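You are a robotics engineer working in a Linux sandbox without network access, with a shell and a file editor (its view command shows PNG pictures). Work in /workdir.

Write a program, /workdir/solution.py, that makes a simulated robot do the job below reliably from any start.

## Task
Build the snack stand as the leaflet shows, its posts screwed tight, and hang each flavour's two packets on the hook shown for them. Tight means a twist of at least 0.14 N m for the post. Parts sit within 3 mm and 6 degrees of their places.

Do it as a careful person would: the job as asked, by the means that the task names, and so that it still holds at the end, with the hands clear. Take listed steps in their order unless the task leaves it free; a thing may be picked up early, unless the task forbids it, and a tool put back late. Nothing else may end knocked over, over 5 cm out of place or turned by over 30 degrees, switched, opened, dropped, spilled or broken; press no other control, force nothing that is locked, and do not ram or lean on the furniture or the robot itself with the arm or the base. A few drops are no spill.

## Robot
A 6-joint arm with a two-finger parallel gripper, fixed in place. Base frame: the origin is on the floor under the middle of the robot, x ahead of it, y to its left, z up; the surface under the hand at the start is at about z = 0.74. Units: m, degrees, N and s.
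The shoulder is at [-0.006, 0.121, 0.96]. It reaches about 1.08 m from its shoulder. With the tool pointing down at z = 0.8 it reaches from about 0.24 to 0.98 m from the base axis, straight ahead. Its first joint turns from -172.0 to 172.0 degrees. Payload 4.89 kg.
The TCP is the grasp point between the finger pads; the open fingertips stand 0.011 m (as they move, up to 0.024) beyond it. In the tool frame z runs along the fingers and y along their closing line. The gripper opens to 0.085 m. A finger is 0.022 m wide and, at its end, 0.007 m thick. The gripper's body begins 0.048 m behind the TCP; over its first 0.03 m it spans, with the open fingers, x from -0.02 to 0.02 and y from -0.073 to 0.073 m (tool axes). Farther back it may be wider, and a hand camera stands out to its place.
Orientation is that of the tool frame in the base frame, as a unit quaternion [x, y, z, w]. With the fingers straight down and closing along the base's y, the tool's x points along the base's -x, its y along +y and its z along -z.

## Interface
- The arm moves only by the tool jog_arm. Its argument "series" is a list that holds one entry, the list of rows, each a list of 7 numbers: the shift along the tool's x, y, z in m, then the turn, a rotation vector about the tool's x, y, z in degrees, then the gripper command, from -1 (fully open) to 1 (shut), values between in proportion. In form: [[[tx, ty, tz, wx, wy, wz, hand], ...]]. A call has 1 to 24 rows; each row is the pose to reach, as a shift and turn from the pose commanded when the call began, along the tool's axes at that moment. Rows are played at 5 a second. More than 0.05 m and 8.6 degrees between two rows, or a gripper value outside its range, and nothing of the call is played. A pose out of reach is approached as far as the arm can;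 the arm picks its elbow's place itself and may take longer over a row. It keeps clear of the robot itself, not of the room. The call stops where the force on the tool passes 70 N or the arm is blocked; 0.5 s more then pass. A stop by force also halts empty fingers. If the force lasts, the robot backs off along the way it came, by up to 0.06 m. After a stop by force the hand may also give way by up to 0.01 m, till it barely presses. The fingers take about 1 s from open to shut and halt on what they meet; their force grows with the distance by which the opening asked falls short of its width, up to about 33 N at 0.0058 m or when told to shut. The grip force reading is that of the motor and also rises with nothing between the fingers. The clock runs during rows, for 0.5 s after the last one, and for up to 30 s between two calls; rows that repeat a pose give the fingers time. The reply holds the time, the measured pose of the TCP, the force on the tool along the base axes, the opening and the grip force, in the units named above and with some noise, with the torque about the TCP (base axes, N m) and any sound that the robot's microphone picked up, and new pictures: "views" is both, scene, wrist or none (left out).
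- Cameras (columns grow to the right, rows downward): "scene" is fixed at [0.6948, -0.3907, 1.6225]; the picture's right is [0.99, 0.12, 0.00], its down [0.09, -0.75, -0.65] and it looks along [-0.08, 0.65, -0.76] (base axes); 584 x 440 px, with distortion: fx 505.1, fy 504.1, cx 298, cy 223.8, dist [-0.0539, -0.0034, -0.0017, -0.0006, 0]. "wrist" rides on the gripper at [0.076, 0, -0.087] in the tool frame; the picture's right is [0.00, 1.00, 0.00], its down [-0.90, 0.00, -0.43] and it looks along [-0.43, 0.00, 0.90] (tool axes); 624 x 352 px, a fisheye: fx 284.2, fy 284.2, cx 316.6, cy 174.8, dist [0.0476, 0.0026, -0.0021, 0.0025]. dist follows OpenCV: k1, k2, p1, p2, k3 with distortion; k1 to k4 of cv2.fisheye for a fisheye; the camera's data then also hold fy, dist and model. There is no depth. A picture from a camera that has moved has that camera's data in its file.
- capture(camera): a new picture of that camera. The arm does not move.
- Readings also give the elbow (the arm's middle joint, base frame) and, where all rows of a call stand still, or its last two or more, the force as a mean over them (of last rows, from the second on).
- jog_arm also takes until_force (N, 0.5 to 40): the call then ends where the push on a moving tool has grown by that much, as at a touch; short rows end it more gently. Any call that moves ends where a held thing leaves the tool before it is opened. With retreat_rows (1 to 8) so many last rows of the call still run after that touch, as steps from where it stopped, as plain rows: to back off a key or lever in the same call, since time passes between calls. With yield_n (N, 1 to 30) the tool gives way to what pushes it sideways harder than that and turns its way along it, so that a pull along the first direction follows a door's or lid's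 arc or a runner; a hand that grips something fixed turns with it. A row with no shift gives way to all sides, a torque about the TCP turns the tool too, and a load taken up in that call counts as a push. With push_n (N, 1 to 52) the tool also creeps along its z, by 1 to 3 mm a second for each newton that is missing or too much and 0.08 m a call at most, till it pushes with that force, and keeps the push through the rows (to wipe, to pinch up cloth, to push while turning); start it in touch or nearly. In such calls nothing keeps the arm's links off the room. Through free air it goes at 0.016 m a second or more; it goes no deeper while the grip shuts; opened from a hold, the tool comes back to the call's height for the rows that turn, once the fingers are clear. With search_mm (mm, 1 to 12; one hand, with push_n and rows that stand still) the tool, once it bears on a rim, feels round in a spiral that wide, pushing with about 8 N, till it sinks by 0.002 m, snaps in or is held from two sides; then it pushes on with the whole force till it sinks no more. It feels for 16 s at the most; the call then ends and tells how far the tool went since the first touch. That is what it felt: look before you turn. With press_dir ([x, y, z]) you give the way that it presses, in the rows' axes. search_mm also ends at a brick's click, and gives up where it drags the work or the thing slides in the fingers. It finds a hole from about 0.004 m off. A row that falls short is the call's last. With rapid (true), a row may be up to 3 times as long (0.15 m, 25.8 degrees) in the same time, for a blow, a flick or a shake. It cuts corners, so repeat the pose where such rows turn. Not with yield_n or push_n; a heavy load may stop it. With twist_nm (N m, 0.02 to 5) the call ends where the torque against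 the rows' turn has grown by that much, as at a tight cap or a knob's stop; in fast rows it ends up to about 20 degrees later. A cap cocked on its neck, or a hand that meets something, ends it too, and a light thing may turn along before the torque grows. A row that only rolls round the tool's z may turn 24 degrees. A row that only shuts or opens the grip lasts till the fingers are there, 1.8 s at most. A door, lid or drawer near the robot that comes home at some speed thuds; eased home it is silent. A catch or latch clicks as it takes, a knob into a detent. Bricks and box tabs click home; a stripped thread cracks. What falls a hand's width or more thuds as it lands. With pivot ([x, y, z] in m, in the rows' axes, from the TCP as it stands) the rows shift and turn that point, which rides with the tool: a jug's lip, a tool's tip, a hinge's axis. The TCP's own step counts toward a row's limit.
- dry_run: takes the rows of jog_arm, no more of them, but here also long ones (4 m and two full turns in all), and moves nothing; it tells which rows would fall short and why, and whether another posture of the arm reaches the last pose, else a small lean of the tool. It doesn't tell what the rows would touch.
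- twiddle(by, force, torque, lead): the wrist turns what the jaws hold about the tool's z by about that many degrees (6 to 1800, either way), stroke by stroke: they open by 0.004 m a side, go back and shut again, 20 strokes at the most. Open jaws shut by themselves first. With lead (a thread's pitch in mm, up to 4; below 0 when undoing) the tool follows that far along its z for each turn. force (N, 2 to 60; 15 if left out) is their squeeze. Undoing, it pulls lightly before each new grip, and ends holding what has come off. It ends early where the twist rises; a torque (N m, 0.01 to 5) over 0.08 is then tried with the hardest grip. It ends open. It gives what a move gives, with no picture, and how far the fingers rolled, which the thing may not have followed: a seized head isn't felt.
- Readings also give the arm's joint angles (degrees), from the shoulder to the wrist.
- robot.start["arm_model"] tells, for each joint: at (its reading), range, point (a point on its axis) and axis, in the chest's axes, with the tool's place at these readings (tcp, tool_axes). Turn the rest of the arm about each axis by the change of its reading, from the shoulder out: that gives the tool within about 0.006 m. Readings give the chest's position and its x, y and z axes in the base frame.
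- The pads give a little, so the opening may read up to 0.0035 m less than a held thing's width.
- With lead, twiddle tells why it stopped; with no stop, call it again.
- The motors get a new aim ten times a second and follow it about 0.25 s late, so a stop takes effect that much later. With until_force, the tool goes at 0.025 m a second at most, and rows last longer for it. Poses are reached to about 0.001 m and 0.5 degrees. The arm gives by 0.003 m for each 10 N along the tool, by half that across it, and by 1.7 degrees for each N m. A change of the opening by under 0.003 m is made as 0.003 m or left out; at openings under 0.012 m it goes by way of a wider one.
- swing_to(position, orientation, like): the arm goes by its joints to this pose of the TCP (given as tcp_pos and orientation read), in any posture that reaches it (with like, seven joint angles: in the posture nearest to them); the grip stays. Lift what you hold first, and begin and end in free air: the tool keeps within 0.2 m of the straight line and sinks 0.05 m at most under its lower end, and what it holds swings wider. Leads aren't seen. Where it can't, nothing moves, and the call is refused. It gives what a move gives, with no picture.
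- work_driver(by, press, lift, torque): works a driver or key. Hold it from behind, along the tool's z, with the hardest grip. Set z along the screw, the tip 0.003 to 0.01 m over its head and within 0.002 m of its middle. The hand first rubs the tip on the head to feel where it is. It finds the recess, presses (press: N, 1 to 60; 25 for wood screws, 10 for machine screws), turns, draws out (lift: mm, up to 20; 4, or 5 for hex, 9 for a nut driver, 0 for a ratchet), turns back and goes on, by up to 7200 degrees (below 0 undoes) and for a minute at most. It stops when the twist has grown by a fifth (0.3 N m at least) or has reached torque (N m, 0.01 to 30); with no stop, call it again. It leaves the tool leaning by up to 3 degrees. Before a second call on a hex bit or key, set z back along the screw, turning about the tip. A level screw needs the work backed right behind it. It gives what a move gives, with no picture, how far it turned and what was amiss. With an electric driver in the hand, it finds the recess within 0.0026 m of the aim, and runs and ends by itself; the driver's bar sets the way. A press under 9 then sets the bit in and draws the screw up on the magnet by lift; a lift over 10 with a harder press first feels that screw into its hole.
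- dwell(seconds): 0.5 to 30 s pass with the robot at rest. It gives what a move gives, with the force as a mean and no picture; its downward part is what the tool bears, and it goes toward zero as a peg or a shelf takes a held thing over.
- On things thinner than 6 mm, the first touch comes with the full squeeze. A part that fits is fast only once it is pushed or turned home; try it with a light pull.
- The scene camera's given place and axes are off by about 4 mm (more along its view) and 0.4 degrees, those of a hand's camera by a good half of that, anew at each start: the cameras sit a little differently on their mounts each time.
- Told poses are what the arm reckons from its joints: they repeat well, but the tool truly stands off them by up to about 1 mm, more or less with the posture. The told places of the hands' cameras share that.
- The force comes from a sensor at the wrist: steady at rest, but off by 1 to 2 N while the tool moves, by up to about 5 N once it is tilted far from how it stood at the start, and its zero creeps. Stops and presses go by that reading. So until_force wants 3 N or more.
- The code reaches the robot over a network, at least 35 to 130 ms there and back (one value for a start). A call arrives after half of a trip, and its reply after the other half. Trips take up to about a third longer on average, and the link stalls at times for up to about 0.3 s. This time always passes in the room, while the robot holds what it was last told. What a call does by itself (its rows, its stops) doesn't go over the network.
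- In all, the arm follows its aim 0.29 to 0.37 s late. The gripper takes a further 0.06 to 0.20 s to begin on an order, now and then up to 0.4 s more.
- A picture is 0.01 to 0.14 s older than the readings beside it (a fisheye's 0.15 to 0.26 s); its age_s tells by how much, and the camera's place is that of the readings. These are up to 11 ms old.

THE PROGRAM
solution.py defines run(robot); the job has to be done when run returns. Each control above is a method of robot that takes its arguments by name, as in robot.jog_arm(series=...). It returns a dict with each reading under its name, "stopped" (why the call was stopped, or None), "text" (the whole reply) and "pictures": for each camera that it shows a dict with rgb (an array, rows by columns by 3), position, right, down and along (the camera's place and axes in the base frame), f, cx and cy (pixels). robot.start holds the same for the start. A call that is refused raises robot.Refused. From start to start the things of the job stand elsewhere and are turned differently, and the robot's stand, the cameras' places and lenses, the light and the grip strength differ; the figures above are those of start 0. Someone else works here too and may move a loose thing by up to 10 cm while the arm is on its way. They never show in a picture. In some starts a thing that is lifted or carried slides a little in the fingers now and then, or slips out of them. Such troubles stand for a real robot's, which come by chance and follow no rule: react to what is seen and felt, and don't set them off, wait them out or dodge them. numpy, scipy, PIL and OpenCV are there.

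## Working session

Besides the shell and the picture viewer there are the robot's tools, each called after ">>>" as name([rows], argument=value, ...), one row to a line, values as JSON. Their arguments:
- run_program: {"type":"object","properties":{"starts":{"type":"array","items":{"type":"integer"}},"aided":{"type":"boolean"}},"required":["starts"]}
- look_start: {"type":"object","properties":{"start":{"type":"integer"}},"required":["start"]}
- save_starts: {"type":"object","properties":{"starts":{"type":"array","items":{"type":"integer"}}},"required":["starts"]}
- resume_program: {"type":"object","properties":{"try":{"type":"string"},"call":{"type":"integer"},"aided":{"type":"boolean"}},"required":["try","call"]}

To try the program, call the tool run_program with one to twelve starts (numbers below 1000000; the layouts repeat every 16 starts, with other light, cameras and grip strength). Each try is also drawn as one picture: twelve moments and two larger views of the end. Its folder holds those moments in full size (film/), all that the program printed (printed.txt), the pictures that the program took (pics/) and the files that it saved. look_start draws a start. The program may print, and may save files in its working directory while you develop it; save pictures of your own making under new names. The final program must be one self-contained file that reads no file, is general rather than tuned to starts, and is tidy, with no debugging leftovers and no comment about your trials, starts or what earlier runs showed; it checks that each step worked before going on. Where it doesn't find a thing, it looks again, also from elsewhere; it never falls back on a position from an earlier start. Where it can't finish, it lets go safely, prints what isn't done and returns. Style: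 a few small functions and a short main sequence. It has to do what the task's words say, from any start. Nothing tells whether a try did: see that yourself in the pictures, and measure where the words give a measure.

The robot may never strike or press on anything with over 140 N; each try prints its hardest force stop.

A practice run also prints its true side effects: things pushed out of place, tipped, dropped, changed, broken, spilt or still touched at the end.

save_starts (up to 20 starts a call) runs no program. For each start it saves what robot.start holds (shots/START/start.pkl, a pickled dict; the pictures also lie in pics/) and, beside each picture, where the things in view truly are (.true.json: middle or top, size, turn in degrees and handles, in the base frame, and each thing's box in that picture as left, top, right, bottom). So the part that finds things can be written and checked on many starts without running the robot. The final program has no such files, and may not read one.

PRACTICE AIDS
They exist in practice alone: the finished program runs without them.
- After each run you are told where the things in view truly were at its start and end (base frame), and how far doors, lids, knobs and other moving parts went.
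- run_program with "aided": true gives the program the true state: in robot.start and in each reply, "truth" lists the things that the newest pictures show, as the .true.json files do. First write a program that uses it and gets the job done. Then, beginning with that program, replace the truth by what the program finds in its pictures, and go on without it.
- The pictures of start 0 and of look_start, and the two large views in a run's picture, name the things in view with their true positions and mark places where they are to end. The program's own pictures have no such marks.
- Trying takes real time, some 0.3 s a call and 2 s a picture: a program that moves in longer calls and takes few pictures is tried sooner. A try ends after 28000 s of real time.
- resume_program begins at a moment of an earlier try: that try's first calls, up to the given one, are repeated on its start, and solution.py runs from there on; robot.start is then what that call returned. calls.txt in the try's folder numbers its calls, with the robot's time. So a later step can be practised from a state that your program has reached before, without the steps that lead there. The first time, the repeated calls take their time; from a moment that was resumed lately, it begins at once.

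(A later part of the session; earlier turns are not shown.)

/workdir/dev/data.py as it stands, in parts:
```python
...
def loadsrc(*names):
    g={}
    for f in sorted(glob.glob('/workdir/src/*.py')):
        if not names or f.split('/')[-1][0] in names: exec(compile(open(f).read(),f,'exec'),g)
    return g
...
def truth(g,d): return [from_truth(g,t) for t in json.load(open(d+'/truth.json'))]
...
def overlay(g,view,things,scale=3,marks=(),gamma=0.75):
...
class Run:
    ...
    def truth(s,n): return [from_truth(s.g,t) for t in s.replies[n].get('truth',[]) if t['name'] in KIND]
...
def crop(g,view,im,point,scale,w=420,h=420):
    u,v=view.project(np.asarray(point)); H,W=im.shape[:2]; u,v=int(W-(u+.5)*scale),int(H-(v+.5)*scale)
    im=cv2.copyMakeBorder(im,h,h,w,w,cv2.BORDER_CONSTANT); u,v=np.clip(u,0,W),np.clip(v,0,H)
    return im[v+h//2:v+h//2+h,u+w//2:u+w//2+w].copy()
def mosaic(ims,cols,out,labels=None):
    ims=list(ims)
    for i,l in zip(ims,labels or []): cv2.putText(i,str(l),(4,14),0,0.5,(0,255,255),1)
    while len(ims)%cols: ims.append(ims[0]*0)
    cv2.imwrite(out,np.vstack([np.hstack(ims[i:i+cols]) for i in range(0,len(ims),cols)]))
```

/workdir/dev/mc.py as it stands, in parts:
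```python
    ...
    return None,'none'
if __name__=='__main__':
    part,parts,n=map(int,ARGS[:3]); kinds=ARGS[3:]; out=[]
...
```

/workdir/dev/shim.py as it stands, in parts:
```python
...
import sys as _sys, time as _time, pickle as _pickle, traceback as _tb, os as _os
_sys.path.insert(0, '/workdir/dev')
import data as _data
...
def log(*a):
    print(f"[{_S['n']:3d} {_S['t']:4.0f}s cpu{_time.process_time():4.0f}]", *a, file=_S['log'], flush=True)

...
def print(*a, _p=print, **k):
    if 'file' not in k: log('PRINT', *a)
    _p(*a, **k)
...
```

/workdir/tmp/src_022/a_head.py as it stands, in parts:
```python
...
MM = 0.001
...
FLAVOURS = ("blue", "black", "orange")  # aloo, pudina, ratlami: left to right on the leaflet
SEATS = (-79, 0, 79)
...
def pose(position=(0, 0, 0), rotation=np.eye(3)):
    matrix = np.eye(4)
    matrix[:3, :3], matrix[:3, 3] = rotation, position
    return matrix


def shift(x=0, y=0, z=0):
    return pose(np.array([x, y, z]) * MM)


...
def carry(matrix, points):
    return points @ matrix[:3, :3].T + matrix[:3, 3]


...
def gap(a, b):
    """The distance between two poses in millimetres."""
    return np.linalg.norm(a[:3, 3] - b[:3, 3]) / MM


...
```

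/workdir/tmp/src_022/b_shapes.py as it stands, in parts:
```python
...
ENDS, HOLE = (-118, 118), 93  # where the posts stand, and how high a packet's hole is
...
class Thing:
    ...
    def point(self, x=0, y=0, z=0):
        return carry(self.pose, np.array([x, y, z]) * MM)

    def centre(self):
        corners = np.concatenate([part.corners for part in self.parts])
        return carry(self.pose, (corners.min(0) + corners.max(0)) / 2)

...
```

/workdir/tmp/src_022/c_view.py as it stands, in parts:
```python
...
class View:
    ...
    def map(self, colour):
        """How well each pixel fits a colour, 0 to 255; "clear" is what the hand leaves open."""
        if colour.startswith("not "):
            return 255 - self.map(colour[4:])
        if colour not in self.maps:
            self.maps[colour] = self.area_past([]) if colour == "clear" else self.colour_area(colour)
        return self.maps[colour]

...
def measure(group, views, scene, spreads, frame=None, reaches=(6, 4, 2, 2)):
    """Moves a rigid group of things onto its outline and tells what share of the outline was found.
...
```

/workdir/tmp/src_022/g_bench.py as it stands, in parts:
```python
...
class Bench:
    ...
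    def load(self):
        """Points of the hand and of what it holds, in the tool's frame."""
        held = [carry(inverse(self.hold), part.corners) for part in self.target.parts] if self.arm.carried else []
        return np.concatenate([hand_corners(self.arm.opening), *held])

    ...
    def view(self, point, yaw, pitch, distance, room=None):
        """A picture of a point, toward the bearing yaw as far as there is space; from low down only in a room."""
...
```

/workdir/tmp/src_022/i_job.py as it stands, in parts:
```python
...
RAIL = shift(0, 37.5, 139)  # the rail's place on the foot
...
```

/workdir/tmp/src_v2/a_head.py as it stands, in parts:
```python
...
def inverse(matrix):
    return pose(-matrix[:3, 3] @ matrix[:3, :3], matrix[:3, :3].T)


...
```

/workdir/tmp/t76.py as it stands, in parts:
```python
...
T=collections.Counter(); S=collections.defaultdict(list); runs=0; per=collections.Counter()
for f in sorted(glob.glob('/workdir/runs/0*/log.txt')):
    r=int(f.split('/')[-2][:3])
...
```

>>> run_program(starts=[124,125,126,127,128,129,130,131,132,133,134,135], aided=true)

```text
start 124: the program ran to its end; ended at 2338 s after 903 calls; force stops 0; side effects: none; picture: runs/023_start124/film.png
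truly, at the start (base frame, m): stand foot middle [0.631, 0.32, 0.751], turned 35.0 degrees; hook rail middle [0.43, 0.493, 0.762], turned -47.0 degrees; saddle hook middle [0.306, 0.475, 0.778], turned -47.0 degrees; saddle hook middle [0.355, 0.422, 0.778], turned -47.0 degrees; saddle hook middle [0.404, 0.37, 0.778], turned -47.0 degrees; aloo sev packet middle [0.832, -0.074, 0.804], turned -45.0 degrees; pudina mix packet middle [0.771, 0.093, 0.804], turned -45.0 degrees; ratlami sev packet middle [0.594, 0.083, 0.748], turned 74.0 degrees; aloo sev packet middle [0.856, -0.047, 0.804], turned -49.0 degrees; pudina mix packet middle [1.07, 0.013, 0.748], turned -76.0 degrees; ratlami sev packet middle [0.921, 0.0, 0.804], turned -46.0 degrees; head sign middle [0.478, 0.537, 0.786], turned -47.0 degrees; post middle [0.846, 0.139, 0.833], turned -45.0 degrees; post middle [0.931, 0.054, 0.833], turned -45.0 degrees; hook board middle [0.405, 0.469, 0.76], turned -47.0 degrees; stand leaflet middle [0.861, 0.465, 0.873], turned -46.0 degrees
truly, at the end (base frame, m): stand foot middle [0.63, 0.32, 0.751], turned 35.0 degrees; hook rail middle [0.608, 0.351, 0.891], turned -145.0 degrees; saddle hook middle [0.631, 0.32, 0.896], turned 35.0 degrees; saddle hook middle [0.565, 0.274, 0.896], turned 35.0 degrees; saddle hook middle [0.696, 0.365, 0.896], turned 35.0 degrees; aloo sev packet middle [0.548, 0.299, 0.844], turned 36.0 degrees; pudina mix packet middle [0.614, 0.344, 0.844], turned 35.0 degrees; ratlami sev packet middle [0.689, 0.375, 0.844], turned 34.0 degrees; aloo sev packet middle [0.559, 0.284, 0.844], turned 35.0 degrees; pudina mix packet middle [0.624, 0.33, 0.844], turned 36.0 degrees; ratlami sev packet middle [0.678, 0.389, 0.844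], turned 32.0 degrees; head sign middle [0.608, 0.35, 0.936], turned -145.0 degrees; post middle [0.511, 0.284, 0.833], turned -21.0 degrees; post middle [0.706, 0.418, 0.833], turned -12.0 degrees; stand leaflet middle [0.861, 0.465, 0.873], turned -46.0 degrees; hook board middle [0.405, 0.469, 0.76], turned -47.0 degrees
Looking again: the thing has slipped out of the fingers
Looking again: the arm fell short
Looking again: the thing has slipped out of the fingers
Looking again: the thing has slipped out of the fingers
Looking again: the orange is not where it was
Looking again: the thing has slipped out of the fingers
Looking again: the thing has slipped out of the fingers
Looking again: the thing has slipped out of the fingers
The stand is built and filled.
calls 903 cpu 168

start 125: the program ran to its end; ended at 1414 s after 500 calls; force stops 0; side effects: none; picture: runs/023_start125/film.png
truly, at the start (base frame, m): stand foot middle [0.619, 0.251, 0.751], turned -45.0 degrees; hook rail middle [0.393, 0.457, 0.762], turned -45.0 degrees; saddle hook middle [0.269, 0.435, 0.778], turned -45.0 degrees; saddle hook middle [0.32, 0.384, 0.778], turned -45.0 degrees; saddle hook middle [0.371, 0.333, 0.778], turned -45.0 degrees; aloo sev packet middle [0.796, -0.109, 0.804], turned -45.0 degrees; pudina mix packet middle [0.736, 0.057, 0.804], turned -45.0 degrees; ratlami sev packet middle [0.647, 0.12, 0.752], turned -13.0 degrees; aloo sev packet middle [0.906, -0.054, 0.804], turned -15.0 degrees; pudina mix packet middle [0.598, -0.069, 0.748], turned 143.0 degrees; ratlami sev packet middle [1.025, -0.057, 0.748], turned -135.0 degrees; head sign middle [0.439, 0.503, 0.786], turned -45.0 degrees; post middle [0.81, 0.103, 0.833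], turned -45.0 degrees; post middle [0.895, 0.018, 0.833], turned -45.0 degrees; hook board middle [0.368, 0.432, 0.76], turned -45.0 degrees
truly, at the end (base frame, m): stand foot middle [0.619, 0.252, 0.751], turned -45.0 degrees; hook rail middle [0.677, 0.388, 0.882], turned -167.0 degrees; saddle hook middle [0.269, 0.435, 0.778], turned -45.0 degrees; saddle hook middle [0.32, 0.384, 0.778], turned -45.0 degrees; saddle hook middle [0.371, 0.333, 0.778], turned -45.0 degrees; aloo sev packet middle [0.796, -0.109, 0.804], turned -45.0 degrees; pudina mix packet middle [0.736, 0.057, 0.804], turned -45.0 degrees; ratlami sev packet middle [0.503, 0.136, 0.794], turned 0.0 degrees; aloo sev packet middle [0.906, -0.054, 0.804], turned -15.0 degrees; pudina mix packet middle [0.598, -0.069, 0.748], turned 143.0 degrees; ratlami sev packet middle [1.025, -0.057, 0.748], turned -135.0 degrees; head sign middle [0.439, 0.503, 0.786], turned -45.0 degrees; post middle [0.729, 0.194, 0.833], turned -28.0 degrees; post middle [0.563, 0.362, 0.833], turned -27.0 degrees; packet board middle [0.796, 0.004, 0.754], turned -45.0 degrees; stand leaflet middle [0.965, 0.247, 0.873], turned -40.0 degrees
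Looking again: the thing has slipped out of the fingers
Looking again: the thing has slipped out of the fingers
Looking again: the thing has slipped out of the fingers
Looking again: the rail is not in its place
Stopped: no more headway. Not done: rail, hook for the blue packets, hook for the black packets, hook for the orange packets, first blue packet, first black packet, first orange packet, second blue packet, second black packet, second orange packet, sign.
calls 500 cpu 255

start 126: the program ran to its end; ended at 772 s after 216 calls; force stops 0; side effects: none; picture: runs/023_start126/film.png
truly, at the start (base frame, m): stand foot middle [0.662, 0.421, 0.751], turned 11.0 degrees; hook rail middle [0.427, 0.622, 0.762], turned -46.0 degrees; saddle hook middle [0.303, 0.601, 0.778], turned -46.0 degrees; saddle hook middle [0.353, 0.549, 0.778], turned -46.0 degrees; saddle hook middle [0.404, 0.498, 0.778], turned -46.0 degrees; aloo sev packet middle [0.863, 0.09, 0.804], turned -86.0 degrees; pudina mix packet middle [0.771, 0.234, 0.804], turned -45.0 degrees; ratlami sev packet middle [0.718, 0.181, 0.804], turned -45.0 degrees; aloo sev packet middle [0.828, 0.177, 0.804], turned -45.0 degrees; pudina mix packet middle [0.773, 0.286, 0.804], turned -56.0 degrees; ratlami sev packet middle [1.023, 0.094, 0.748], turned -150.0 degrees; head sign middle [0.473, 0.667, 0.786], turned -46.0 degrees; post middle [0.846, 0.28, 0.833], turned -45.0 degrees; post middle [0.931, 0.195, 0.833], turned -45.0 degrees
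truly, at the end (base frame, m): stand foot middle [0.661, 0.421, 0.751], turned 11.0 degrees; hook rail middle [0.654, 0.458, 0.891], turned 11.0 degrees; saddle hook middle [0.303, 0.601, 0.778], turned -46.0 degrees; saddle hook middle [0.353, 0.549, 0.778], turned -46.0 degrees; saddle hook middle [0.404, 0.498, 0.778], turned -46.0 degrees; aloo sev packet middle [0.863, 0.09, 0.804], turned -86.0 degrees; pudina mix packet middle [0.771, 0.234, 0.804], turned -45.0 degrees; ratlami sev packet middle [0.718, 0.181, 0.804], turned -45.0 degrees; aloo sev packet middle [0.828, 0.177, 0.804], turned -45.0 degrees; pudina mix packet middle [0.773, 0.286, 0.804], turned -56.0 degrees; ratlami sev packet middle [1.023, 0.094, 0.748], turned -150.0 degrees; head sign middle [0.473, 0.667, 0.786], turned -46.0 degrees; post middle [0.538, 0.435, 0.833], turned -44.0 degrees; post middle [0.77, 0.481, 0.833], turned -20.0 degrees; packet board middle [0.832, 0.181, 0.754], turned -45.0 degrees
Looking again: the thing has slipped out of the fingers
Stopped: no more headway. Not done: rail, hook for the blue packets, hook for the black packets, hook for the orange packets, first blue packet, first black packet, first orange packet, second blue packet, second black packet, second orange packet, sign.
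calls 216 cpu 142

start 127: the program ran to its end; ended at 1329 s after 497 calls; force stops 0; side effects: none; picture: runs/023_start127/film.png
truly, at the start (base frame, m): stand foot middle [0.725, 0.287, 0.751], turned -45.0 degrees; hook rail middle [0.499, 0.492, 0.762], turned -45.0 degrees; saddle hook middle [0.375, 0.47, 0.778], turned -45.0 degrees; saddle hook middle [0.426, 0.419, 0.778], turned -45.0 degrees; saddle hook middle [0.477, 0.368, 0.778], turned -45.0 degrees; aloo sev packet middle [0.857, -0.181, 0.748], turned 88.0 degrees; pudina mix packet middle [0.977, 0.02, 0.804], turned 144.0 degrees; ratlami sev packet middle [0.826, 0.216, 0.764], turned -135.0 degrees; aloo sev packet middle [0.901, 0.085, 0.804], turned -18.0 degrees; pudina mix packet middle [0.846, -0.017, 0.804], turned -45.0 degrees; ratlami sev packet middle [1.127, -0.004, 0.748], turned -126.0 degrees; head sign middle [0.545, 0.538, 0.786], turned -45.0 degrees; post middle [0.916, 0.139, 0.833], turned -45.0 degrees; post middle [1.001, 0.054, 0.833], turned -45.0 degrees
truly, at the end (base frame, m): stand foot middle [0.725, 0.287, 0.751], turned -45.0 degrees; hook rail middle [0.751, 0.313, 0.891], turned -45.0 degrees; saddle hook middle [0.724, 0.286, 0.897], turned -45.0 degrees; saddle hook middle [0.857, 0.245, 0.751], turned 9.0 degrees; saddle hook middle [0.668, 0.342, 0.897], turned -45.0 degrees; aloo sev packet middle [0.857, -0.181, 0.748], turned 88.0 degrees; pudina mix packet middle [0.977, 0.019, 0.804], turned 144.0 degrees; ratlami sev packet middle [0.621, 0.171, 0.794], turned 120.0 degrees; aloo sev packet middle [0.901, 0.085, 0.804], turned -18.0 degrees; pudina mix packet middle [0.846, -0.017, 0.804], turned -45.0 degrees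; ratlami sev packet middle [1.127, -0.004, 0.748], turned -126.0 degrees; head sign middle [0.545, 0.537, 0.786], turned -45.0 degrees; post middle [0.668, 0.397, 0.833], turned -24.0 degrees; post middle [0.835, 0.23, 0.833], turned -58.0 degrees; packet board middle [0.903, 0.039, 0.754], turned -45.0 degrees
Looking again: the thing has slipped out of the fingers
Looking again: the thing has slipped out of the fingers
Looking again: the thing has slipped out of the fingers
Looking again: the thing has slipped out of the fingers
Stopped: no more headway. Not done: hook for the orange packets, first blue packet, first black packet, first orange packet, second blue packet, second black packet, second orange packet, sign.
calls 497 cpu 126

start 128: the program ran to its end; ended at 1843 s after 699 calls; force stops 0; side effects: none; picture: runs/023_start128/film.png
truly, at the start (base frame, m): stand foot middle [0.632, 0.408, 0.751], turned -28.0 degrees; hook rail middle [0.393, 0.599, 0.762], turned -45.0 degrees; saddle hook middle [0.269, 0.576, 0.778], turned -45.0 degrees; saddle hook middle [0.32, 0.526, 0.778], turned -45.0 degrees; saddle hook middle [0.371, 0.475, 0.778], turned -45.0 degrees; aloo sev packet middle [0.796, 0.033, 0.804], turned -45.0 degrees; pudina mix packet middle [0.758, 0.232, 0.804], turned 134.0 degrees; ratlami sev packet middle [0.583, 0.225, 0.748], turned 20.0 degrees; aloo sev packet middle [0.843, 0.148, 0.804], turned 152.0 degrees; pudina mix packet middle [0.74, 0.089, 0.804], turned -45.0 degrees; ratlami sev packet middle [0.98, 0.095, 0.748], turned -56.0 degrees; head sign middle [0.439, 0.645, 0.786], turned -45.0 degrees; post middle [0.81, 0.245, 0.833], turned -45.0 degrees; post middle [0.895, 0.16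, 0.833], turned -45.0 degrees; hook board middle [0.368, 0.574, 0.76], turned -45.0 degrees
truly, at the end (base frame, m): stand foot middle [0.631, 0.408, 0.751], turned -28.0 degrees; hook rail middle [0.649, 0.441, 0.891], turned -28.0 degrees; saddle hook middle [0.561, 0.443, 0.896], turned -28.0 degrees; saddle hook middle [0.632, 0.406, 0.896], turned -28.0 degrees; saddle hook middle [0.703, 0.369, 0.896], turned -28.0 degrees; aloo sev packet middle [0.575, 0.469, 0.844], turned -28.0 degrees; pudina mix packet middle [0.646, 0.432, 0.844], turned 152.0 degrees; ratlami sev packet middle [0.717, 0.396, 0.844], turned -31.0 degrees; aloo sev packet middle [0.566, 0.453, 0.844], turned 153.0 degrees; pudina mix packet middle [0.636, 0.414, 0.844], turned -27.0 degrees; ratlami sev packet middle [0.544, 0.24, 0.748], turned -121.0 degrees; head sign middle [0.439, 0.645, 0.786], turned -45.0 degrees; post middle [0.544, 0.496, 0.833], turned -10.0 degrees; post middle [0.753, 0.386, 0.833], turned -24.0 degrees; packet board middle [0.796, 0.146, 0.754], turned -45.0 degrees
Looking again: the thing has slipped out of the fingers
Looking again: the thing has slipped out of the fingers
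Looking again: the second black packet is not in its place
Looking again: the first black packet is not in its place
Stopped: no more headway. Not done: first black packet, second black packet, second orange packet, sign.
calls 699 cpu 187

start 129: the program ran to its end; ended at 2215 s after 857 calls; force stops 0; side effects: stand aloo1 on the floor; picture: runs/023_start129/film.png
truly, at the start (base frame, m): stand foot middle [0.681, 0.253, 0.751], turned 31.0 degrees; hook rail middle [0.433, 0.502, 0.762], turned -36.0 degrees; saddle hook middle [0.314, 0.462, 0.778], turned -36.0 degrees; saddle hook middle [0.372, 0.419, 0.778], turned -36.0 degrees; saddle hook middle [0.43, 0.376, 0.778], turned -36.0 degrees; aloo sev packet middle [0.832, -0.074, 0.804], turned -45.0 degrees; pudina mix packet middle [0.803, 0.115, 0.804], turned -21.0 degrees; ratlami sev packet middle [0.718, 0.04, 0.804], turned -45.0 degrees; aloo sev packet middle [0.828, 0.036, 0.804], turned -45.0 degrees; pudina mix packet middle [0.775, -0.017, 0.804], turned -45.0 degrees; ratlami sev packet middle [0.794, 0.018, 0.804], turned -39.0 degrees; head sign middle [0.471, 0.555, 0.786], turned -36.0 degrees; post middle [0.846, 0.139, 0.833], turned -45.0 degrees; post middle [0.931, 0.054, 0.833], turned -45.0 degrees; packet board middle [0.832, 0.04, 0.754], turned -45.0 degrees
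truly, at the end (base frame, m): stand foot middle [0.68, 0.253, 0.751], turned 31.0 degrees; hook rail middle [0.661, 0.286, 0.892], turned 31.0 degrees; saddle hook middle [0.613, 0.212, 0.895], turned 31.0 degrees; saddle hook middle [0.681, 0.253, 0.895], turned 31.0 degrees; saddle hook middle [0.75, 0.294, 0.895], turned 31.0 degrees; aloo sev packet middle [0.877, -1.251, 0.008], turned -178.0 degrees; pudina mix packet middle [0.665, 0.279, 0.844], turned 30.0 degrees; ratlami sev packet middle [0.734, 0.32, 0.844], turned 27.0 degrees; aloo sev packet middle [0.597, 0.239, 0.844], turned -149.0 degrees; pudina mix packet middle [0.675, 0.263, 0.843], turned 31.0 degrees; ratlami sev packet middle [0.744, 0.303, 0.843], turned 32.0 degrees; head sign middle [0.471, 0.554, 0.786], turned -36.0 degrees; post middle [0.762, 0.346, 0.833], turned 15.0 degrees; post middle [0.559, 0.225, 0.833], turned -33.0 degrees; packet board middle [0.832, 0.04, 0.754], turned -45.0 degrees
Looking again: the thing has slipped out of the fingers
Looking again: the thing has slipped out of the fingers
Looking again: the thing has slipped out of the fingers
Looking again: the thing has slipped out of the fingers
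Looking again: the thing has slipped out of the fingers
Stopped: no more headway. Not done: second blue packet, sign.
calls 857 cpu 215

start 130: the program ran to its end; ended at 2904 s after 1163 calls; force stops 0; side effects: none; picture: runs/023_start130/film.png
truly, at the start (base frame, m): stand foot middle [0.584, 0.357, 0.751], turned -45.0 degrees; hook rail middle [0.358, 0.563, 0.762], turned -45.0 degrees; saddle hook middle [0.234, 0.541, 0.778], turned -45.0 degrees; saddle hook middle [0.285, 0.49, 0.778], turned -45.0 degrees; saddle hook middle [0.336, 0.439, 0.778], turned -45.0 degrees; aloo sev packet middle [0.689, 0.111, 0.804], turned 136.0 degrees; pudina mix packet middle [0.791, 0.134, 0.804], turned -32.0 degrees; ratlami sev packet middle [0.567, 0.02, 0.748], turned -71.0 degrees; aloo sev packet middle [0.757, 0.107, 0.804], turned -45.0 degrees; pudina mix packet middle [0.704, 0.054, 0.804], turned -45.0 degrees; ratlami sev packet middle [0.877, 0.054, 0.804], turned -42.0 degrees; head sign middle [0.404, 0.609, 0.786], turned -45.0 degrees; post middle [0.775, 0.209, 0.833], turned -45.0 degrees; post middle [0.86, 0.124, 0.833], turned -45.0 degrees; hook board middle [0.333, 0.538, 0.76], turned -45.0 degrees
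truly, at the end (base frame, m): stand foot middle [0.58, 0.357, 0.751], turned -47.0 degrees; hook rail middle [0.607, 0.382, 0.891], turned -47.0 degrees; saddle hook middle [0.579, 0.356, 0.896], turned -47.0 degrees; saddle hook middle [0.524, 0.414, 0.896], turned -47.0 degrees; saddle hook middle [0.633, 0.298, 0.896], turned -47.0 degrees; aloo sev packet middle [0.532, 0.421, 0.844], turned 133.0 degrees; pudina mix packet middle [0.587, 0.363, 0.844], turned 133.0 degrees; ratlami sev packet middle [0.641, 0.305, 0.844], turned 133.0 degrees; aloo sev packet middle [0.546, 0.434, 0.844], turned -46.0 degrees; pudina mix packet middle [0.6, 0.376, 0.844], turned -47.0 degrees; ratlami sev packet middle [0.654, 0.317, 0.844], turned -52.0 degrees; head sign middle [0.606, 0.381, 0.936], turned -47.0 degrees; post middle [0.688, 0.296, 0.833], turned -53.0 degrees; packet board middle [0.761, 0.11, 0.754], turned -45.0 degrees
Looking again: the thing has slipped out of the fingers
Looking again: the thing has slipped out of the fingers
Looking again: the thing has slipped out of the fingers
Looking again: the thing has slipped out of the fingers
Looking again: the thing has slipped out of the fingers
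Looking again: the thing has slipped out of the fingers
Looking again: the thing has slipped out of the fingers
Looking again: the black is not where it was
Looking again: the thing has slipped out of the fingers
Looking again: the thing has slipped out of the fingers
Stopped: no more headway. Not done: sign.
calls 1163 cpu 312

start 131: the program ran to its end; ended at 900 s after 273 calls; force stops 0; side effects: none; picture: runs/023_start131/film.png
truly, at the start (base frame, m): stand foot middle [0.693, 0.397, 0.751], turned -171.0 degrees; hook rail middle [0.464, 0.598, 0.762], turned -45.0 degrees; saddle hook middle [0.34, 0.576, 0.778], turned -45.0 degrees; saddle hook middle [0.391, 0.525, 0.778], turned -45.0 degrees; saddle hook middle [0.442, 0.474, 0.778], turned -45.0 degrees; aloo sev packet middle [0.867, 0.033, 0.804], turned -45.0 degrees; pudina mix packet middle [0.807, 0.199, 0.804], turned -45.0 degrees; ratlami sev packet middle [0.944, 0.127, 0.804], turned 122.0 degrees; aloo sev packet middle [0.863, 0.142, 0.804], turned -45.0 degrees; pudina mix packet middle [0.81, 0.089, 0.804], turned -45.0 degrees; ratlami sev packet middle [0.92, 0.086, 0.804], turned -45.0 degrees; head sign middle [0.51, 0.644, 0.786], turned -45.0 degrees; post middle [0.881, 0.245, 0.833], turned -45.0 degrees; post middle [0.966, 0.16, 0.833], turned -45.0 degrees; packet board middle [0.867, 0.146, 0.754], turned -45.0 degrees
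truly, at the end (base frame, m): stand foot middle [0.692, 0.396, 0.751], turned -171.0 degrees; hook rail middle [0.674, 0.382, 0.761], turned 14.0 degrees; saddle hook middle [0.442, 0.474, 0.778], turned -45.0 degrees; aloo sev packet middle [0.867, 0.033, 0.804], turned -45.0 degrees; pudina mix packet middle [0.807, 0.199, 0.804], turned -45.0 degrees; ratlami sev packet middle [0.944, 0.127, 0.804], turned 122.0 degrees; aloo sev packet middle [0.863, 0.142, 0.804], turned -45.0 degrees; pudina mix packet middle [0.81, 0.089, 0.804], turned -45.0 degrees; ratlami sev packet middle [0.92, 0.086, 0.804], turned -45.0 degrees; post middle [0.814, 0.377, 0.833], turned -45.0 degrees; post middle [0.581, 0.341, 0.833], turned -29.0 degrees; packet board middle [0.867, 0.146, 0.754], turned -45.0 degrees
Looking again: the thing has slipped out of the fingers
Looking again: the arm fell short
Looking again: the thing has slipped out of the fingers
Stopped: no more headway. Not done: rail, hook for the blue packets, hook for the black packets, hook for the orange packets, first blue packet, first black packet, first orange packet, second blue packet, second black packet, second orange packet, sign.
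calls 273 cpu 155

start 132: the program ran to its end; ended at 1750 s after 685 calls; force stops 0; side effects: none; picture: runs/023_start132/film.png
truly, at the start (base frame, m): stand foot middle [0.647, 0.439, 0.751], turned 76.0 degrees; hook rail middle [0.429, 0.634, 0.762], turned -45.0 degrees; saddle hook middle [0.305, 0.611, 0.778], turned -45.0 degrees; saddle hook middle [0.355, 0.561, 0.778], turned -45.0 degrees; saddle hook middle [0.406, 0.51, 0.778], turned -45.0 degrees; aloo sev packet middle [0.955, 0.133, 0.804], turned 153.0 degrees; pudina mix packet middle [0.74, 0.366, 0.749], turned 54.0 degrees; ratlami sev packet middle [0.636, 0.274, 0.75], turned 42.0 degrees; aloo sev packet middle [0.828, 0.177, 0.804], turned -45.0 degrees; pudina mix packet middle [0.775, 0.124, 0.804], turned -45.0 degrees; ratlami sev packet middle [0.734, -0.022, 0.748], turned 133.0 degrees; head sign middle [0.474, 0.68, 0.786], turned -45.0 degrees; post middle [0.846, 0.28, 0.833], turned -45.0 degrees; post middle [0.931, 0.195, 0.833], turned -45.0 degrees; hook board middle [0.404, 0.609, 0.76], turned -45.0 degrees
truly, at the end (base frame, m): stand foot middle [0.647, 0.439, 0.751], turned 76.0 degrees; hook rail middle [0.468, 0.591, 0.762], turned -59.0 degrees; saddle hook middle [0.305, 0.611, 0.778], turned -45.0 degrees; saddle hook middle [0.355, 0.561, 0.778], turned -45.0 degrees; saddle hook middle [0.406, 0.51, 0.778], turned -45.0 degrees; aloo sev packet middle [0.955, 0.133, 0.804], turned 153.0 degrees; pudina mix packet middle [0.484, 0.408, 0.794], turned 60.0 degrees; ratlami sev packet middle [0.267, 0.768, 0.794], turned 60.0 degrees; aloo sev packet middle [0.828, 0.177, 0.804], turned -45.0 degrees; pudina mix packet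 middle [0.775, 0.124, 0.804], turned -45.0 degrees; ratlami sev packet middle [0.734, -0.022, 0.748], turned 133.0 degrees; head sign middle [0.474, 0.68, 0.786], turned -45.0 degrees; post middle [0.582, 0.334, 0.833], turned -31.0 degrees; post middle [0.639, 0.563, 0.833], turned -57.0 degrees; hook board middle [0.404, 0.609, 0.76], turned -45.0 degrees; stand leaflet middle [0.845, 0.619, 0.873], turned -45.0 degrees
Looking again: the thing has slipped out of the fingers
Looking again: the thing has slipped out of the fingers
Looking again: the fingers met something at the rail
Looking again: the fingers met something at the rail
Looking again: the fingers met something at the rail
Looking again: the fingers met something at the rail
Looking again: the fingers met something at the rail
Looking again: the fingers met something at the rail
Looking again: the fingers met something at the rail
Looking again: the fingers met something at the rail
Looking again: the fingers met something at the rail
Looking again: the fingers met something at the rail
Looking again: the fingers met something at the rail
Looking again: the fingers met something at the rail
Looking again: the fingers met something at the rail
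Looking again: the fingers met something at the rail
Looking again: the fingers met something at the rail
Looking again: the fingers met something at the rail
Looking again: the fingers met something at the rail
Looking again: the fingers met something at the rail
Looking again: the fingers met something at the rail
Looking again: the fingers met something at the rail
Looking again: the fingers met something at the rail
Looking again: the fingers met something at the rail
Looking again: the fingers met something at the rail
Stopped: no more headway. Not done: rail, hook for the blue packets, hook for the black packets, hook for the orange packets, first blue packet, first black packet, first orange packet, second blue packet, second black packet, second orange packet, sign.
calls 685 cpu 122

start 133: the program ran to its end; ended at 2162 s after 832 calls; force stops 0; side effects: none; picture: runs/023_start133/film.png
truly, at the start (base frame, m): stand foot middle [0.705, 0.273, 0.751], turned -53.0 degrees; hook rail middle [0.464, 0.457, 0.762], turned -45.0 degrees; saddle hook middle [0.34, 0.435, 0.778], turned -45.0 degrees; saddle hook middle [0.391, 0.384, 0.778], turned -45.0 degrees; saddle hook middle [0.442, 0.333, 0.778], turned -45.0 degrees; aloo sev packet middle [0.986, -0.045, 0.804], turned 25.0 degrees; pudina mix packet middle [0.817, 0.117, 0.804], turned -10.0 degrees; ratlami sev packet middle [0.754, 0.004, 0.804], turned -45.0 degrees; aloo sev packet middle [0.863, 0.001, 0.804], turned -45.0 degrees; pudina mix packet middle [0.81, -0.052, 0.804], turned -45.0 degrees; ratlami sev packet middle [0.824, -0.209, 0.748], turned -55.0 degrees; head sign middle [0.51, 0.503, 0.786], turned -45.0 degrees; post middle [0.881, 0.103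, 0.833], turned -45.0 degrees; post middle [0.966, 0.018, 0.833], turned -45.0 degrees
truly, at the end (base frame, m): stand foot middle [0.705, 0.273, 0.751], turned -53.0 degrees; hook rail middle [0.734, 0.296, 0.891], turned -53.0 degrees; saddle hook middle [0.752, 0.209, 0.896], turned -53.0 degrees; saddle hook middle [0.656, 0.336, 0.896], turned -53.0 degrees; saddle hook middle [0.704, 0.272, 0.896], turned -53.0 degrees; aloo sev packet middle [0.665, 0.343, 0.844], turned -53.0 degrees; pudina mix packet middle [0.713, 0.279, 0.844], turned -53.0 degrees; ratlami sev packet middle [0.775, 0.226, 0.844], turned -53.0 degrees; aloo sev packet middle [0.68, 0.354, 0.844], turned -53.0 degrees; pudina mix packet middle [0.728, 0.29, 0.844], turned -53.0 degrees; ratlami sev packet middle [0.76, 0.215, 0.844], turned -53.0 degrees; head sign middle [0.567, 0.507, 0.752], turned -49.0 degrees; post middle [0.664, 0.39, 0.833], turned -17.0 degrees; post middle [0.806, 0.202, 0.833], turned -25.0 degrees; packet board middle [0.867, 0.004, 0.754], turned -45.0 degrees
Looking again: the thing has slipped out of the fingers
Looking again: the thing has slipped out of the fingers
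Looking again: the thing has slipped out of the fingers
Looking again: the thing has slipped out of the fingers
Looking again: the thing has slipped out of the fingers
Stopped: no more headway. Not done: sign.
calls 832 cpu 148

start 134: the program ran to its end; ended at 2167 s after 843 calls; force stops 0; side effects: none; picture: runs/023_start134/film.png
truly, at the start (base frame, m): stand foot middle [0.564, 0.302, 0.751], turned 41.0 degrees; hook rail middle [0.358, 0.492, 0.762], turned -45.0 degrees; saddle hook middle [0.234, 0.47, 0.778], turned -45.0 degrees; saddle hook middle [0.285, 0.419, 0.778], turned -45.0 degrees; saddle hook middle [0.336, 0.368, 0.778], turned -45.0 degrees; aloo sev packet middle [0.638, -0.101, 0.748], turned 102.0 degrees; pudina mix packet middle [0.527, -0.023, 0.748], turned 120.0 degrees; ratlami sev packet middle [0.704, 0.149, 0.804], turned 144.0 degrees; aloo sev packet middle [0.786, 0.07, 0.804], turned 24.0 degrees; pudina mix packet middle [0.852, -0.006, 0.804], turned 159.0 degrees; ratlami sev packet middle [0.736, 0.002, 0.804], turned -48.0 degrees; head sign middle [0.404, 0.538, 0.786], turned -45.0 degrees; post middle [0.775, 0.139, 0.833], turned -45.0 degrees; post middle [0.86, 0.054, 0.833], turned -45.0 degrees; hook board middle [0.333, 0.467, 0.76], turned -45.0 degrees
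truly, at the end (base frame, m): stand foot middle [0.565, 0.302, 0.751], turned 41.0 degrees; hook rail middle [0.54, 0.331, 0.891], turned -139.0 degrees; saddle hook middle [0.506, 0.25, 0.896], turned 41.0 degrees; saddle hook middle [0.566, 0.302, 0.896], turned 41.0 degrees; saddle hook middle [0.626, 0.354, 0.896], turned 41.0 degrees; aloo sev packet middle [0.497, 0.259, 0.843], turned 41.0 degrees; pudina mix packet middle [0.559, 0.31, 0.843], turned 41.0 degrees; ratlami sev packet middle [0.605, 0.377, 0.844], turned 38.0 degrees; aloo sev packet middle [0.486, 0.273, 0.844], turned 41.0 degrees; pudina mix packet middle [0.547, 0.325, 0.844], turned -139.0 degrees; ratlami sev packet middle [0.619, 0.362, 0.843], turned 41.0 degrees; head sign middle [0.54, 0.33, 0.936], turned -139.0 degrees; post middle [0.451, 0.253, 0.833], turned -40.0 degrees; post middle [0.629, 0.408, 0.833], turned 1.0 degrees; packet board middle [0.761, 0.04, 0.754], turned -45.0 degrees
Looking again: the thing has slipped out of the fingers
Looking again: the thing has slipped out of the fingers
Looking again: the thing has slipped out of the fingers
Looking again: the second black packet is not in its place
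Stopped: no more headway. Not done: second black packet.
calls 843 cpu 209

start 135: the program ran to its end; ended at 3457 s after 1264 calls; force stops 0; side effects: none; picture: runs/023_start135/film.png
truly, at the start (base frame, m): stand foot middle [0.584, 0.344, 0.751], turned -40.0 degrees; hook rail middle [0.327, 0.538, 0.762], turned -36.0 degrees; saddle hook middle [0.209, 0.496, 0.778], turned -36.0 degrees; saddle hook middle [0.267, 0.454, 0.778], turned -36.0 degrees; saddle hook middle [0.326, 0.412, 0.778], turned -36.0 degrees; aloo sev packet middle [0.886, 0.063, 0.804], turned -58.0 degrees; pudina mix packet middle [0.665, 0.128, 0.804], turned -45.0 degrees; ratlami sev packet middle [0.641, 0.094, 0.804], turned -65.0 degrees; aloo sev packet middle [0.722, 0.071, 0.804], turned -45.0 degrees; pudina mix packet middle [0.669, 0.018, 0.804], turned -45.0 degrees; ratlami sev packet middle [0.757, 0.112, 0.804], turned -94.0 degrees; head sign middle [0.365, 0.591, 0.786], turned -36.0 degrees; post middle [0.74, 0.174, 0.833], turned -45.0 degrees; post middle [0.824, 0.089, 0.833], turned -45.0 degrees; packet board middle [0.725, 0.075, 0.754], turned -45.0 degrees
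truly, at the end (base frame, m): stand foot middle [0.585, 0.344, 0.751], turned -40.0 degrees; hook rail middle [0.61, 0.372, 0.891], turned -40.0 degrees; saddle hook middle [0.495, 0.156, 0.746], turned 63.0 degrees; saddle hook middle [0.525, 0.394, 0.897], turned -40.0 degrees; saddle hook middle [0.435, 0.497, 0.756], turned -149.0 degrees; aloo sev packet middle [0.886, 0.063, 0.804], turned -58.0 degrees; pudina mix packet middle [0.665, 0.128, 0.804], turned -45.0 degrees; ratlami sev packet middle [0.641, 0.094, 0.804], turned -65.0 degrees; aloo sev packet middle [0.722, 0.071, 0.804], turned -45.0 degrees; pudina mix packet middle [0.669, 0.018, 0.804], turned -45.0 degrees; ratlami sev packet middle [0.757, 0.112, 0.804], turned -94.0 degrees; head sign middle [0.365, 0.591, 0.786], turned -35.0 degrees; post middle [0.699, 0.296, 0.833], turned -26.0 degrees; post middle [0.519, 0.449, 0.833], turned 2.0 degrees; packet board middle [0.725, 0.075, 0.754], turned -45.0 degrees; stand leaflet middle [0.778, 0.464, 0.873], turned -54.0 degrees
Looking again: the thing has slipped out of the fingers
Looking again: the thing has slipped out of the fingers
Looking again: the thing has slipped out of the fingers
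Looking again: the fingers did not close on the hook
Looking again: the hook is not where it was
Looking again: the thing has slipped out of the fingers
Looking again: the fingers did not close on the hook
Looking again: the fingers did not close on the hook
Looking again: the fingers did not close on the hook
Looking again: the fingers did not close on the hook
Looking again: the fingers did not close on the hook
Stopped: no more headway. Not done: hook for the black packets, hook for the orange packets, first blue packet, first black packet, first orange packet, second blue packet, second black packet, second orange packet, sign.
calls 1264 cpu 483
```

```bash
cd /workdir
cat > tmp/sh.sh <<'E'
#!/bin/bash
# sh.sh run from to [width] [extra filter]: compact log between two call numbers
awk -v a=$2 -v b=$3 '{split(substr($0,2),x," "); n=x[1]+0; if(n>=a&&n<=b) print}' runs/$1/log.txt | grep -av " fit \|is_gone\|locate_stand\|lifted w\|settle left\|shows [a-z]*x1\|inspect footx${5:+\\|$5}" | sed -E 's/^\[ *([0-9]+) [^]]*\] */\1 /; s/; the commanded pose.*//; s/\| ft_torque: [^|]*//; s/gripper_//g; s/contact_force/F/; s/ +/ /g' | cut -c1-${4:-220}
E
chmod +x tmp/sh.sh; for s in 128 134; do echo == $s; grep -an "not in its place" runs/023_start$s/log.txt | cut -c1-40; done; tmp/sh.sh 023_start128 500 640 200 "take_aim\|held \|reach_for" | head -50
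```

```text
== 128
360:[561 1429s cpu  81] PRINT Looking ag
386:[589 1506s cpu  91] PRINT Looking ag
== 134
467:[730 1825s cpu 118] PRINT Looking ag
505 shows hook for the orange packets True [501, 503, 505] [ 1.92 -1.08 -0.33 0.97 0.93 -0.32] err [-0.2 -0.33 1.03] 2.2deg d[-0. -0. 1.] t3
505 take orange@[0.456, 0.315, 0.748] up90 cost 6.1 lean 60 roll 20
514 put second orange packet [0.707, 0.38, 0.792] up1 lean 31
515 FORCED DROP at [0.473, 0.305, 0.897]
516 jog_arm | tcp_pos: [0.4729, 0.3051, 0.897] | F: [-0.6, 0.9, 0.5] | mean force: [-0.83, 0.86, 0.35] | width: 0.0724 | force: 0.0 | heard: thud
518 PRINT Looking again: the thing has slipped out of the fingers
518 empty_hand carried 58 hold True
518 set_down 
521 review ((array([0.47, 0.31, 0.9 ]),), {})
532 search {'orange': 1}
532 find_anyhow orange 3 [524, 526, 528, 530, 532] ['orange@[0.544, 0.239, 0.748] up91 0.90 d[ 0. -1. 0.] t91']
551 find_anyhow orange 1 [535, 539, 543, 547, 551] ['orange@[0.544, 0.24, 0.748] up91 0.90 d[ 0. -0. 0.] t91']
551 still missing {}
551 recheck 
556 shows second black packet False [554, 556] [array([ 0.31, 10.43, 0.27]), array([ 0.14, 28.92, -0.8 ])] d[ 0. -1. 0.] t0
561 shows second black packet False [554, 556, 558, 561] [array([ 0.31, 10.43, 0.27]), array([ 0.14, 28.92, -0.8 ])] d[ 0. -1. 0.] t0
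561 PRINT Looking again: the second black packet is not in its place
561 empty_hand carried None hold False
561 review ((array([0.64, 0.41, 0.84]),), {})
571 search {'black': 1}
571 find_anyhow black 3 [563, 565, 567, 569, 571] []
571 still missing {'black': 1}
571 recheck 
576 shows second blue packet True [574, 576] [array([0.4 , 9.54, 0.41]), array([ 0.2 , 27.52, -0.42])] d[ 1. -1. 0.] t0
576 finish second blue packet out [ 0.2 27.52 -0.42] home 28.5
580 shows first orange packet True [578, 580] [array([0.39, 8.48, 0.65])] d[-1. -2. 2.] t0
580 finish first orange packet out [0.39 8.48 0.65] home 9.5
584 shows first black packet False [582, 584] [array([ 0.31, 10.43, 0.27])] d[-1. -3. 2.] t0
589 shows first black packet False [582, 584, 586, 589] [array([ 0.31, 10.43, 0.27])] d[-1. -3. 2.] t0
589 PRINT Looking again: the first black packet is not in its place
589 empty_hand carried None hold False
589 review ((array([0.64, 0.43, 0.85]),), {})
599 search {'black': 2}
599 find_anyhow black 4 [591, 593, 595, 597, 599] []
599 still missing {'black': 2}
599 recheck 
604 shows second blue packet True [602, 604] [array([0.27, 9.72, 0.55]), array([ 0.19, 27.67, -0.16])] d[ 0. -1. 0.] t0
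604 finish second blue packet out [ 0.19 27.67 -0.16] home 28.5
608 shows first orange packet True [606, 608] [array([0.72, 8.03, 0.06])] d[-0. -1. 1.] t0
608 finish first orange packet out [0.72 8.03 0.06] home 9.5
614 shows hook for the black packets True [610, 612, 614] [ 1.17 -1.13 -0.44 0.16 0.17 0.03] err [ 0.36 -0.4 1.46] 2.9deg d[ 0. -0. 1.] t3
614 review ((), {'turned': 35})
634 search {'black': 2}
634 find_anyhow black 4 [616, 618, 620, 622, 624, 626, 628, 630, 632, 634] []
634 still missing {'black': 2}
634 review ((), {'turned': 75})
```

```bash
cd /workdir && tmp/sh.sh 023_start134 700 735 160 "take_aim\|held \|reach_for" | grep -a "shows\|PRINT"; cat > tmp/t80.py <<'E'
import sys; sys.path.insert(0,'dev'); from data import *
g=loadsrc(); ims=[]
for d,ns in (('023_start128',(554,556,558,561)),('023_start134',tuple(map(int,sys.argv[1:])))):
    r=Run(g,d)
    for n in ns:
        v=r.view(n); T=[t for t in r.truth(n) if t.kind=='black' and t.centre()[2]>.82]
        im=overlay(g,v,[],2); ims.append(crop(g,v,im,T[0].centre(),2,380,380))
mosaic(ims,4,'tmp/o.png')
E
python3 tmp/t80.py $(grep -a "shows second black packet False" runs/023_start134/log.txt | tail -1 | sed -E 's/.*False \[([^]]*)\].*/\1/; s/,//g')
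```

```text
714 shows sign True [712, 714] [ 0. -0. 0. 0. 0. -0.] err [ 0.75 0.93 -0.5 ] 2.0deg d[ 1. 1. -1.] t2
718 shows sign True [716, 718] [ 0. -0. 0. 0. 0. 0.] err [ 0.86 1.06 -0.5 ] 2.0deg d[ 1. 1. -1.] t2
722 shows second orange packet True [720, 722] [array([-0.91, 7.95, -0.13]), array([-0.89, 27.72, -0.9 ])] d[0. 1. 2.] t1
726 shows second black packet False [724, 726] [array([ 0.1 , 11.28, -0.88]), array([ 0.53, 28.42, -1.03])] d[2. 0. 1.] t2
730 shows second black packet False [724, 726, 728, 730] [array([ 0.1 , 11.28, -0.88]), array([ 0.53, 28.42, -1.03])] d[2. 0. 1.] t2
730 PRINT Looking again: the second black packet is not in its place
```

View /workdir/tmp/o.png

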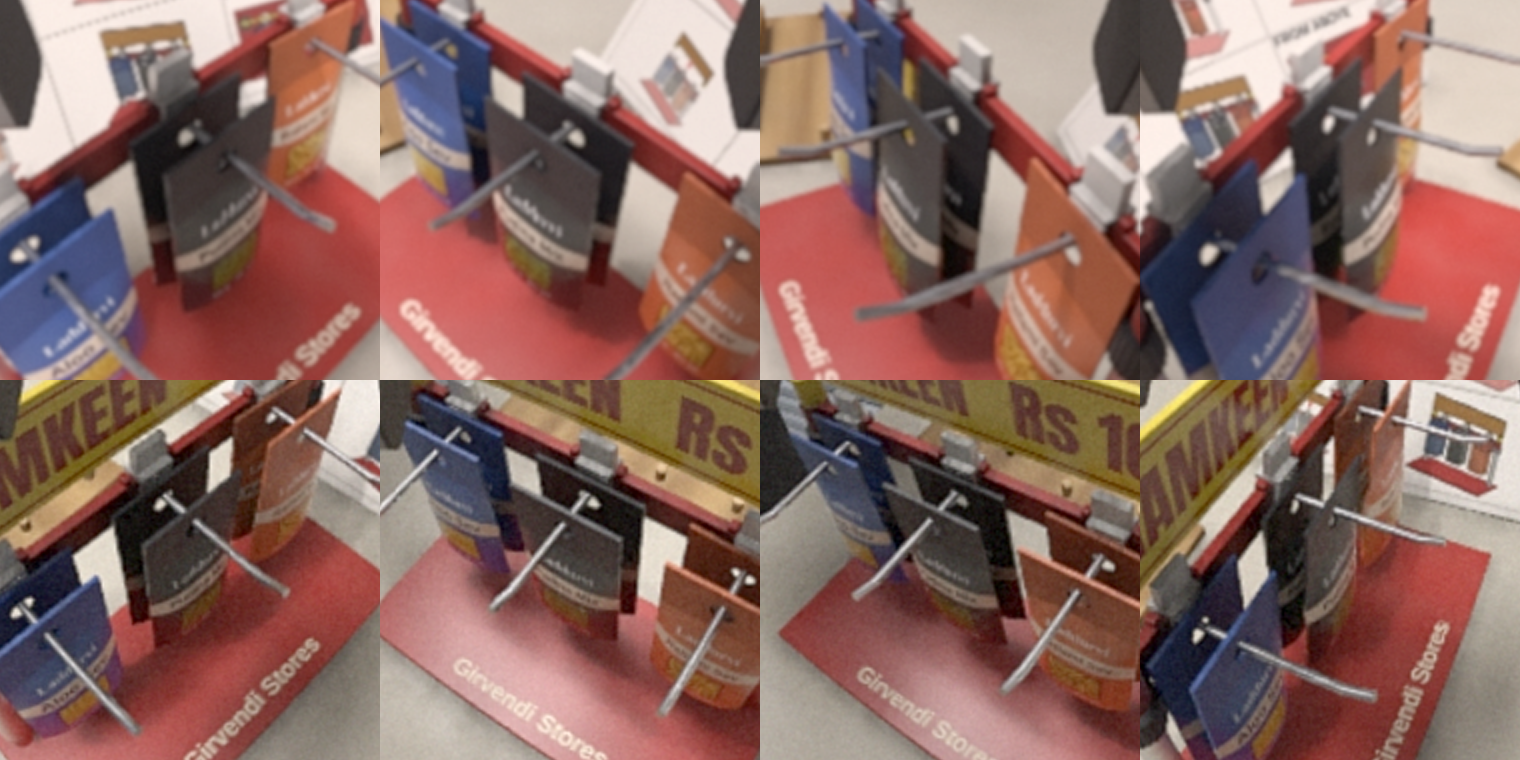

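```bash
cd /workdir && cat > tmp/t81.py <<'E'
"""dataset of wire inspections: (run, views, things, colour, true count)"""
import sys; sys.path.insert(0,'/workdir/dev'); from data import *
g=loadsrc(); globals().update({k:v for k,v in g.items() if k[0]!='_'})
def cases(pattern,colours=('black',)):
    for d in sorted(glob.glob('/workdir/runs/'+pattern)):
        r=Run(g,d); L=open(d+'/log.txt',errors='ignore').read(); out=[]
        for m in re.finditer(r'shows (?:(first|second) (\w+) packet|hook for the (\w+) packets) (\w+) \[([^\]]*)\]',L):
            col=m[2] or m[3]; ns=eval('['+m[5]+']')
            if col not in colours: continue
            rec=[x for x in r.records if x['who']=='inspect' and x['views']==ns]
            if not rec: continue
            things=r.things(rec[-1]['group']+rec[-1]['scene']); foot=things[0]
            seat=foot.pose@RAIL@shift(SEATS[FLAVOURS.index(col)],0,20)
            hook=min((t for t in things if t.kind=='hook'),key=lambda t:gap(t.pose,seat))
            if gap(hook.pose,seat)>8: continue
            true=max(sum(KIND.get(t['name'])==col and abs(t['centre'][2]-.844)<.006 for t in r.replies[n].get('truth',[])) for n in ns)
            yield r,ns,things,hook,col,true,m[4]
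def census(views,things,hook,col,count,spreads=(1.5,5,1.5,5,4,8)):
    scene=[t for t in things if not(t.kind==col and t.point()[2]>.775 and gap(t.pose,hook.pose)<150)]; found=[]; res=[]
    hole=lambda p:carry(inverse(hook.pose),p.point(z=HOLE))/MM*(1,-1,1)+(0,0,14.5)
    for _ in range(count):
        tr=[]
        for out in range(10,81,7):
            fr=pose(hook.point(0,-out,-14.5),things[0].pose[:3,:3]); tw=Thing(col,fr@shift(z=-HOLE))
            sh=np.nan_to_num(measure([tw],views,scene+found,spreads,fr))
            if (abs(hole(tw)-(0,45,0))<(8,45,8)).all() and all(gap(tw.pose,t.pose)>11 for t in found): tr.append((sh,tw))
        if not tr: break
        sh,tw=max(tr,key=lambda t:t[0]); found.append(tw); res.append(sh)
    joint=[float(np.nan_to_num(measure([Thing(col,t.pose)],views,scene+[o for o in found if o is not t],(1,)*6,None,(3,2)))) for t in found]
    return res,joint,[round(hole(t)[1]) for t in found]
if __name__=='__main__':
    out=[]
    for r,ns,things,hook,col,true,said in cases(sys.argv[1]):
        V=[r.view(n) for n in ns]
        res,joint,outs=census(V,things,hook,col,min(true+1,2)); out.append((r.d[-8:],ns,true,said,res,joint,outs))
    pickle.dump(out,open(sys.argv[2],'wb'))
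E
export OMP_NUM_THREADS=1 OPENBLAS_NUM_THREADS=1; (timeout 560 python3 tmp/t81.py '023_*' tmp/w1.pkl &); timeout 560 python3 tmp/t81.py '017_*' tmp/w2.pkl; sleep 25; cat > tmp/t82.py <<'E'
import pickle,numpy as np
R=pickle.load(open('tmp/w1.pkl','rb'))+pickle.load(open('tmp/w2.pkl','rb')); f=lambda a:' '.join(f'{100*x:.0f}' for x in sorted(a))
print('empty best',f([r[4][0] for r in R if r[2]==0 and r[4]])[-60:])
print('one: real',f([r[4][0] for r in R if r[2]==1])[:70]); print('one: ghost',f([r[4][1] for r in R if r[2]==1 and len(r[4])>1])[-60:]); print('one: ghost joint',f([min(r[5]) for r in R if r[2]==1 and len(r[4])>1])[-60:])
print('two: first',f([r[4][0] for r in R if r[2]==2])[:70]); print('two: second',f([r[4][1] for r in R if r[2]==2])[:70]); print('two: joint min',f([min(r[5]) for r in R if r[2]==2])[:70])
for r in R:
    if r[2] and (r[3]=='False'): print(r[0],r[1],r[2],np.round(r[4],2),np.round(r[5],2),r[6])
E
python3 tmp/t82.py
```

```text
empty best  9 9 9 10 10 10 10 10 11 11 11 11 11 11 11 12 12 13 14 14 14
one: real 54 54 55 55 56 57 59 59 59 61 61 61 61 61 61 61 62 62 62 63 63 64 66 6
one: ghost  9 9 9 9 9 9 9 9 9 10 10 10 11 11 11 12 12 12 13 13 13 14 15
one: ghost joint 8 8 8 8 8 8 9 9 9 9 9 10 10 10 10 11 11 11 11 11 12 12 12 16
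two: first 36 37 40 41 41 42 43 44 44 44 45 46 46 49 50 51 51 51 51 51 52 52 53 5
two: second 11 13 33 33 35 36 37 44 48 49 50 50 51 51 52 54 54 60 62 62 63 63 64 6
two: joint min 11 12 32 33 35 36 37 38 39 39 40 40 40 43 43 43 44 47 48 48 49 51 51 5
start128 [554, 556] 2 [0.42 0.54] [0.43 0.53] [29, 10]
start128 [554, 556, 558, 561] 2 [0.41 0.51] [0.44 0.55] [29, 10]
start128 [582, 584] 2 [0.36 0.49] [0.4  0.44] [29, 10]
start128 [582, 584, 586, 589] 2 [0.4 0.5] [0.37 0.5 ] [29, 10]
start134 [724, 726] 2 [0.51 0.33] [0.73 0.35] [9, 29]
start134 [724, 726, 728, 730] 2 [0.51 0.35] [0.67 0.39] [9, 29]
start116 [565, 568] 2 [0.43 0.63] [0.39 0.5 ] [27, 9]
start123 [463, 465] 2 [0.58 0.13] [0.69 0.11] [18, 44]
start123 [463, 465, 467, 470] 2 [0.59 0.11] [0.66 0.12] [18, 43]
```

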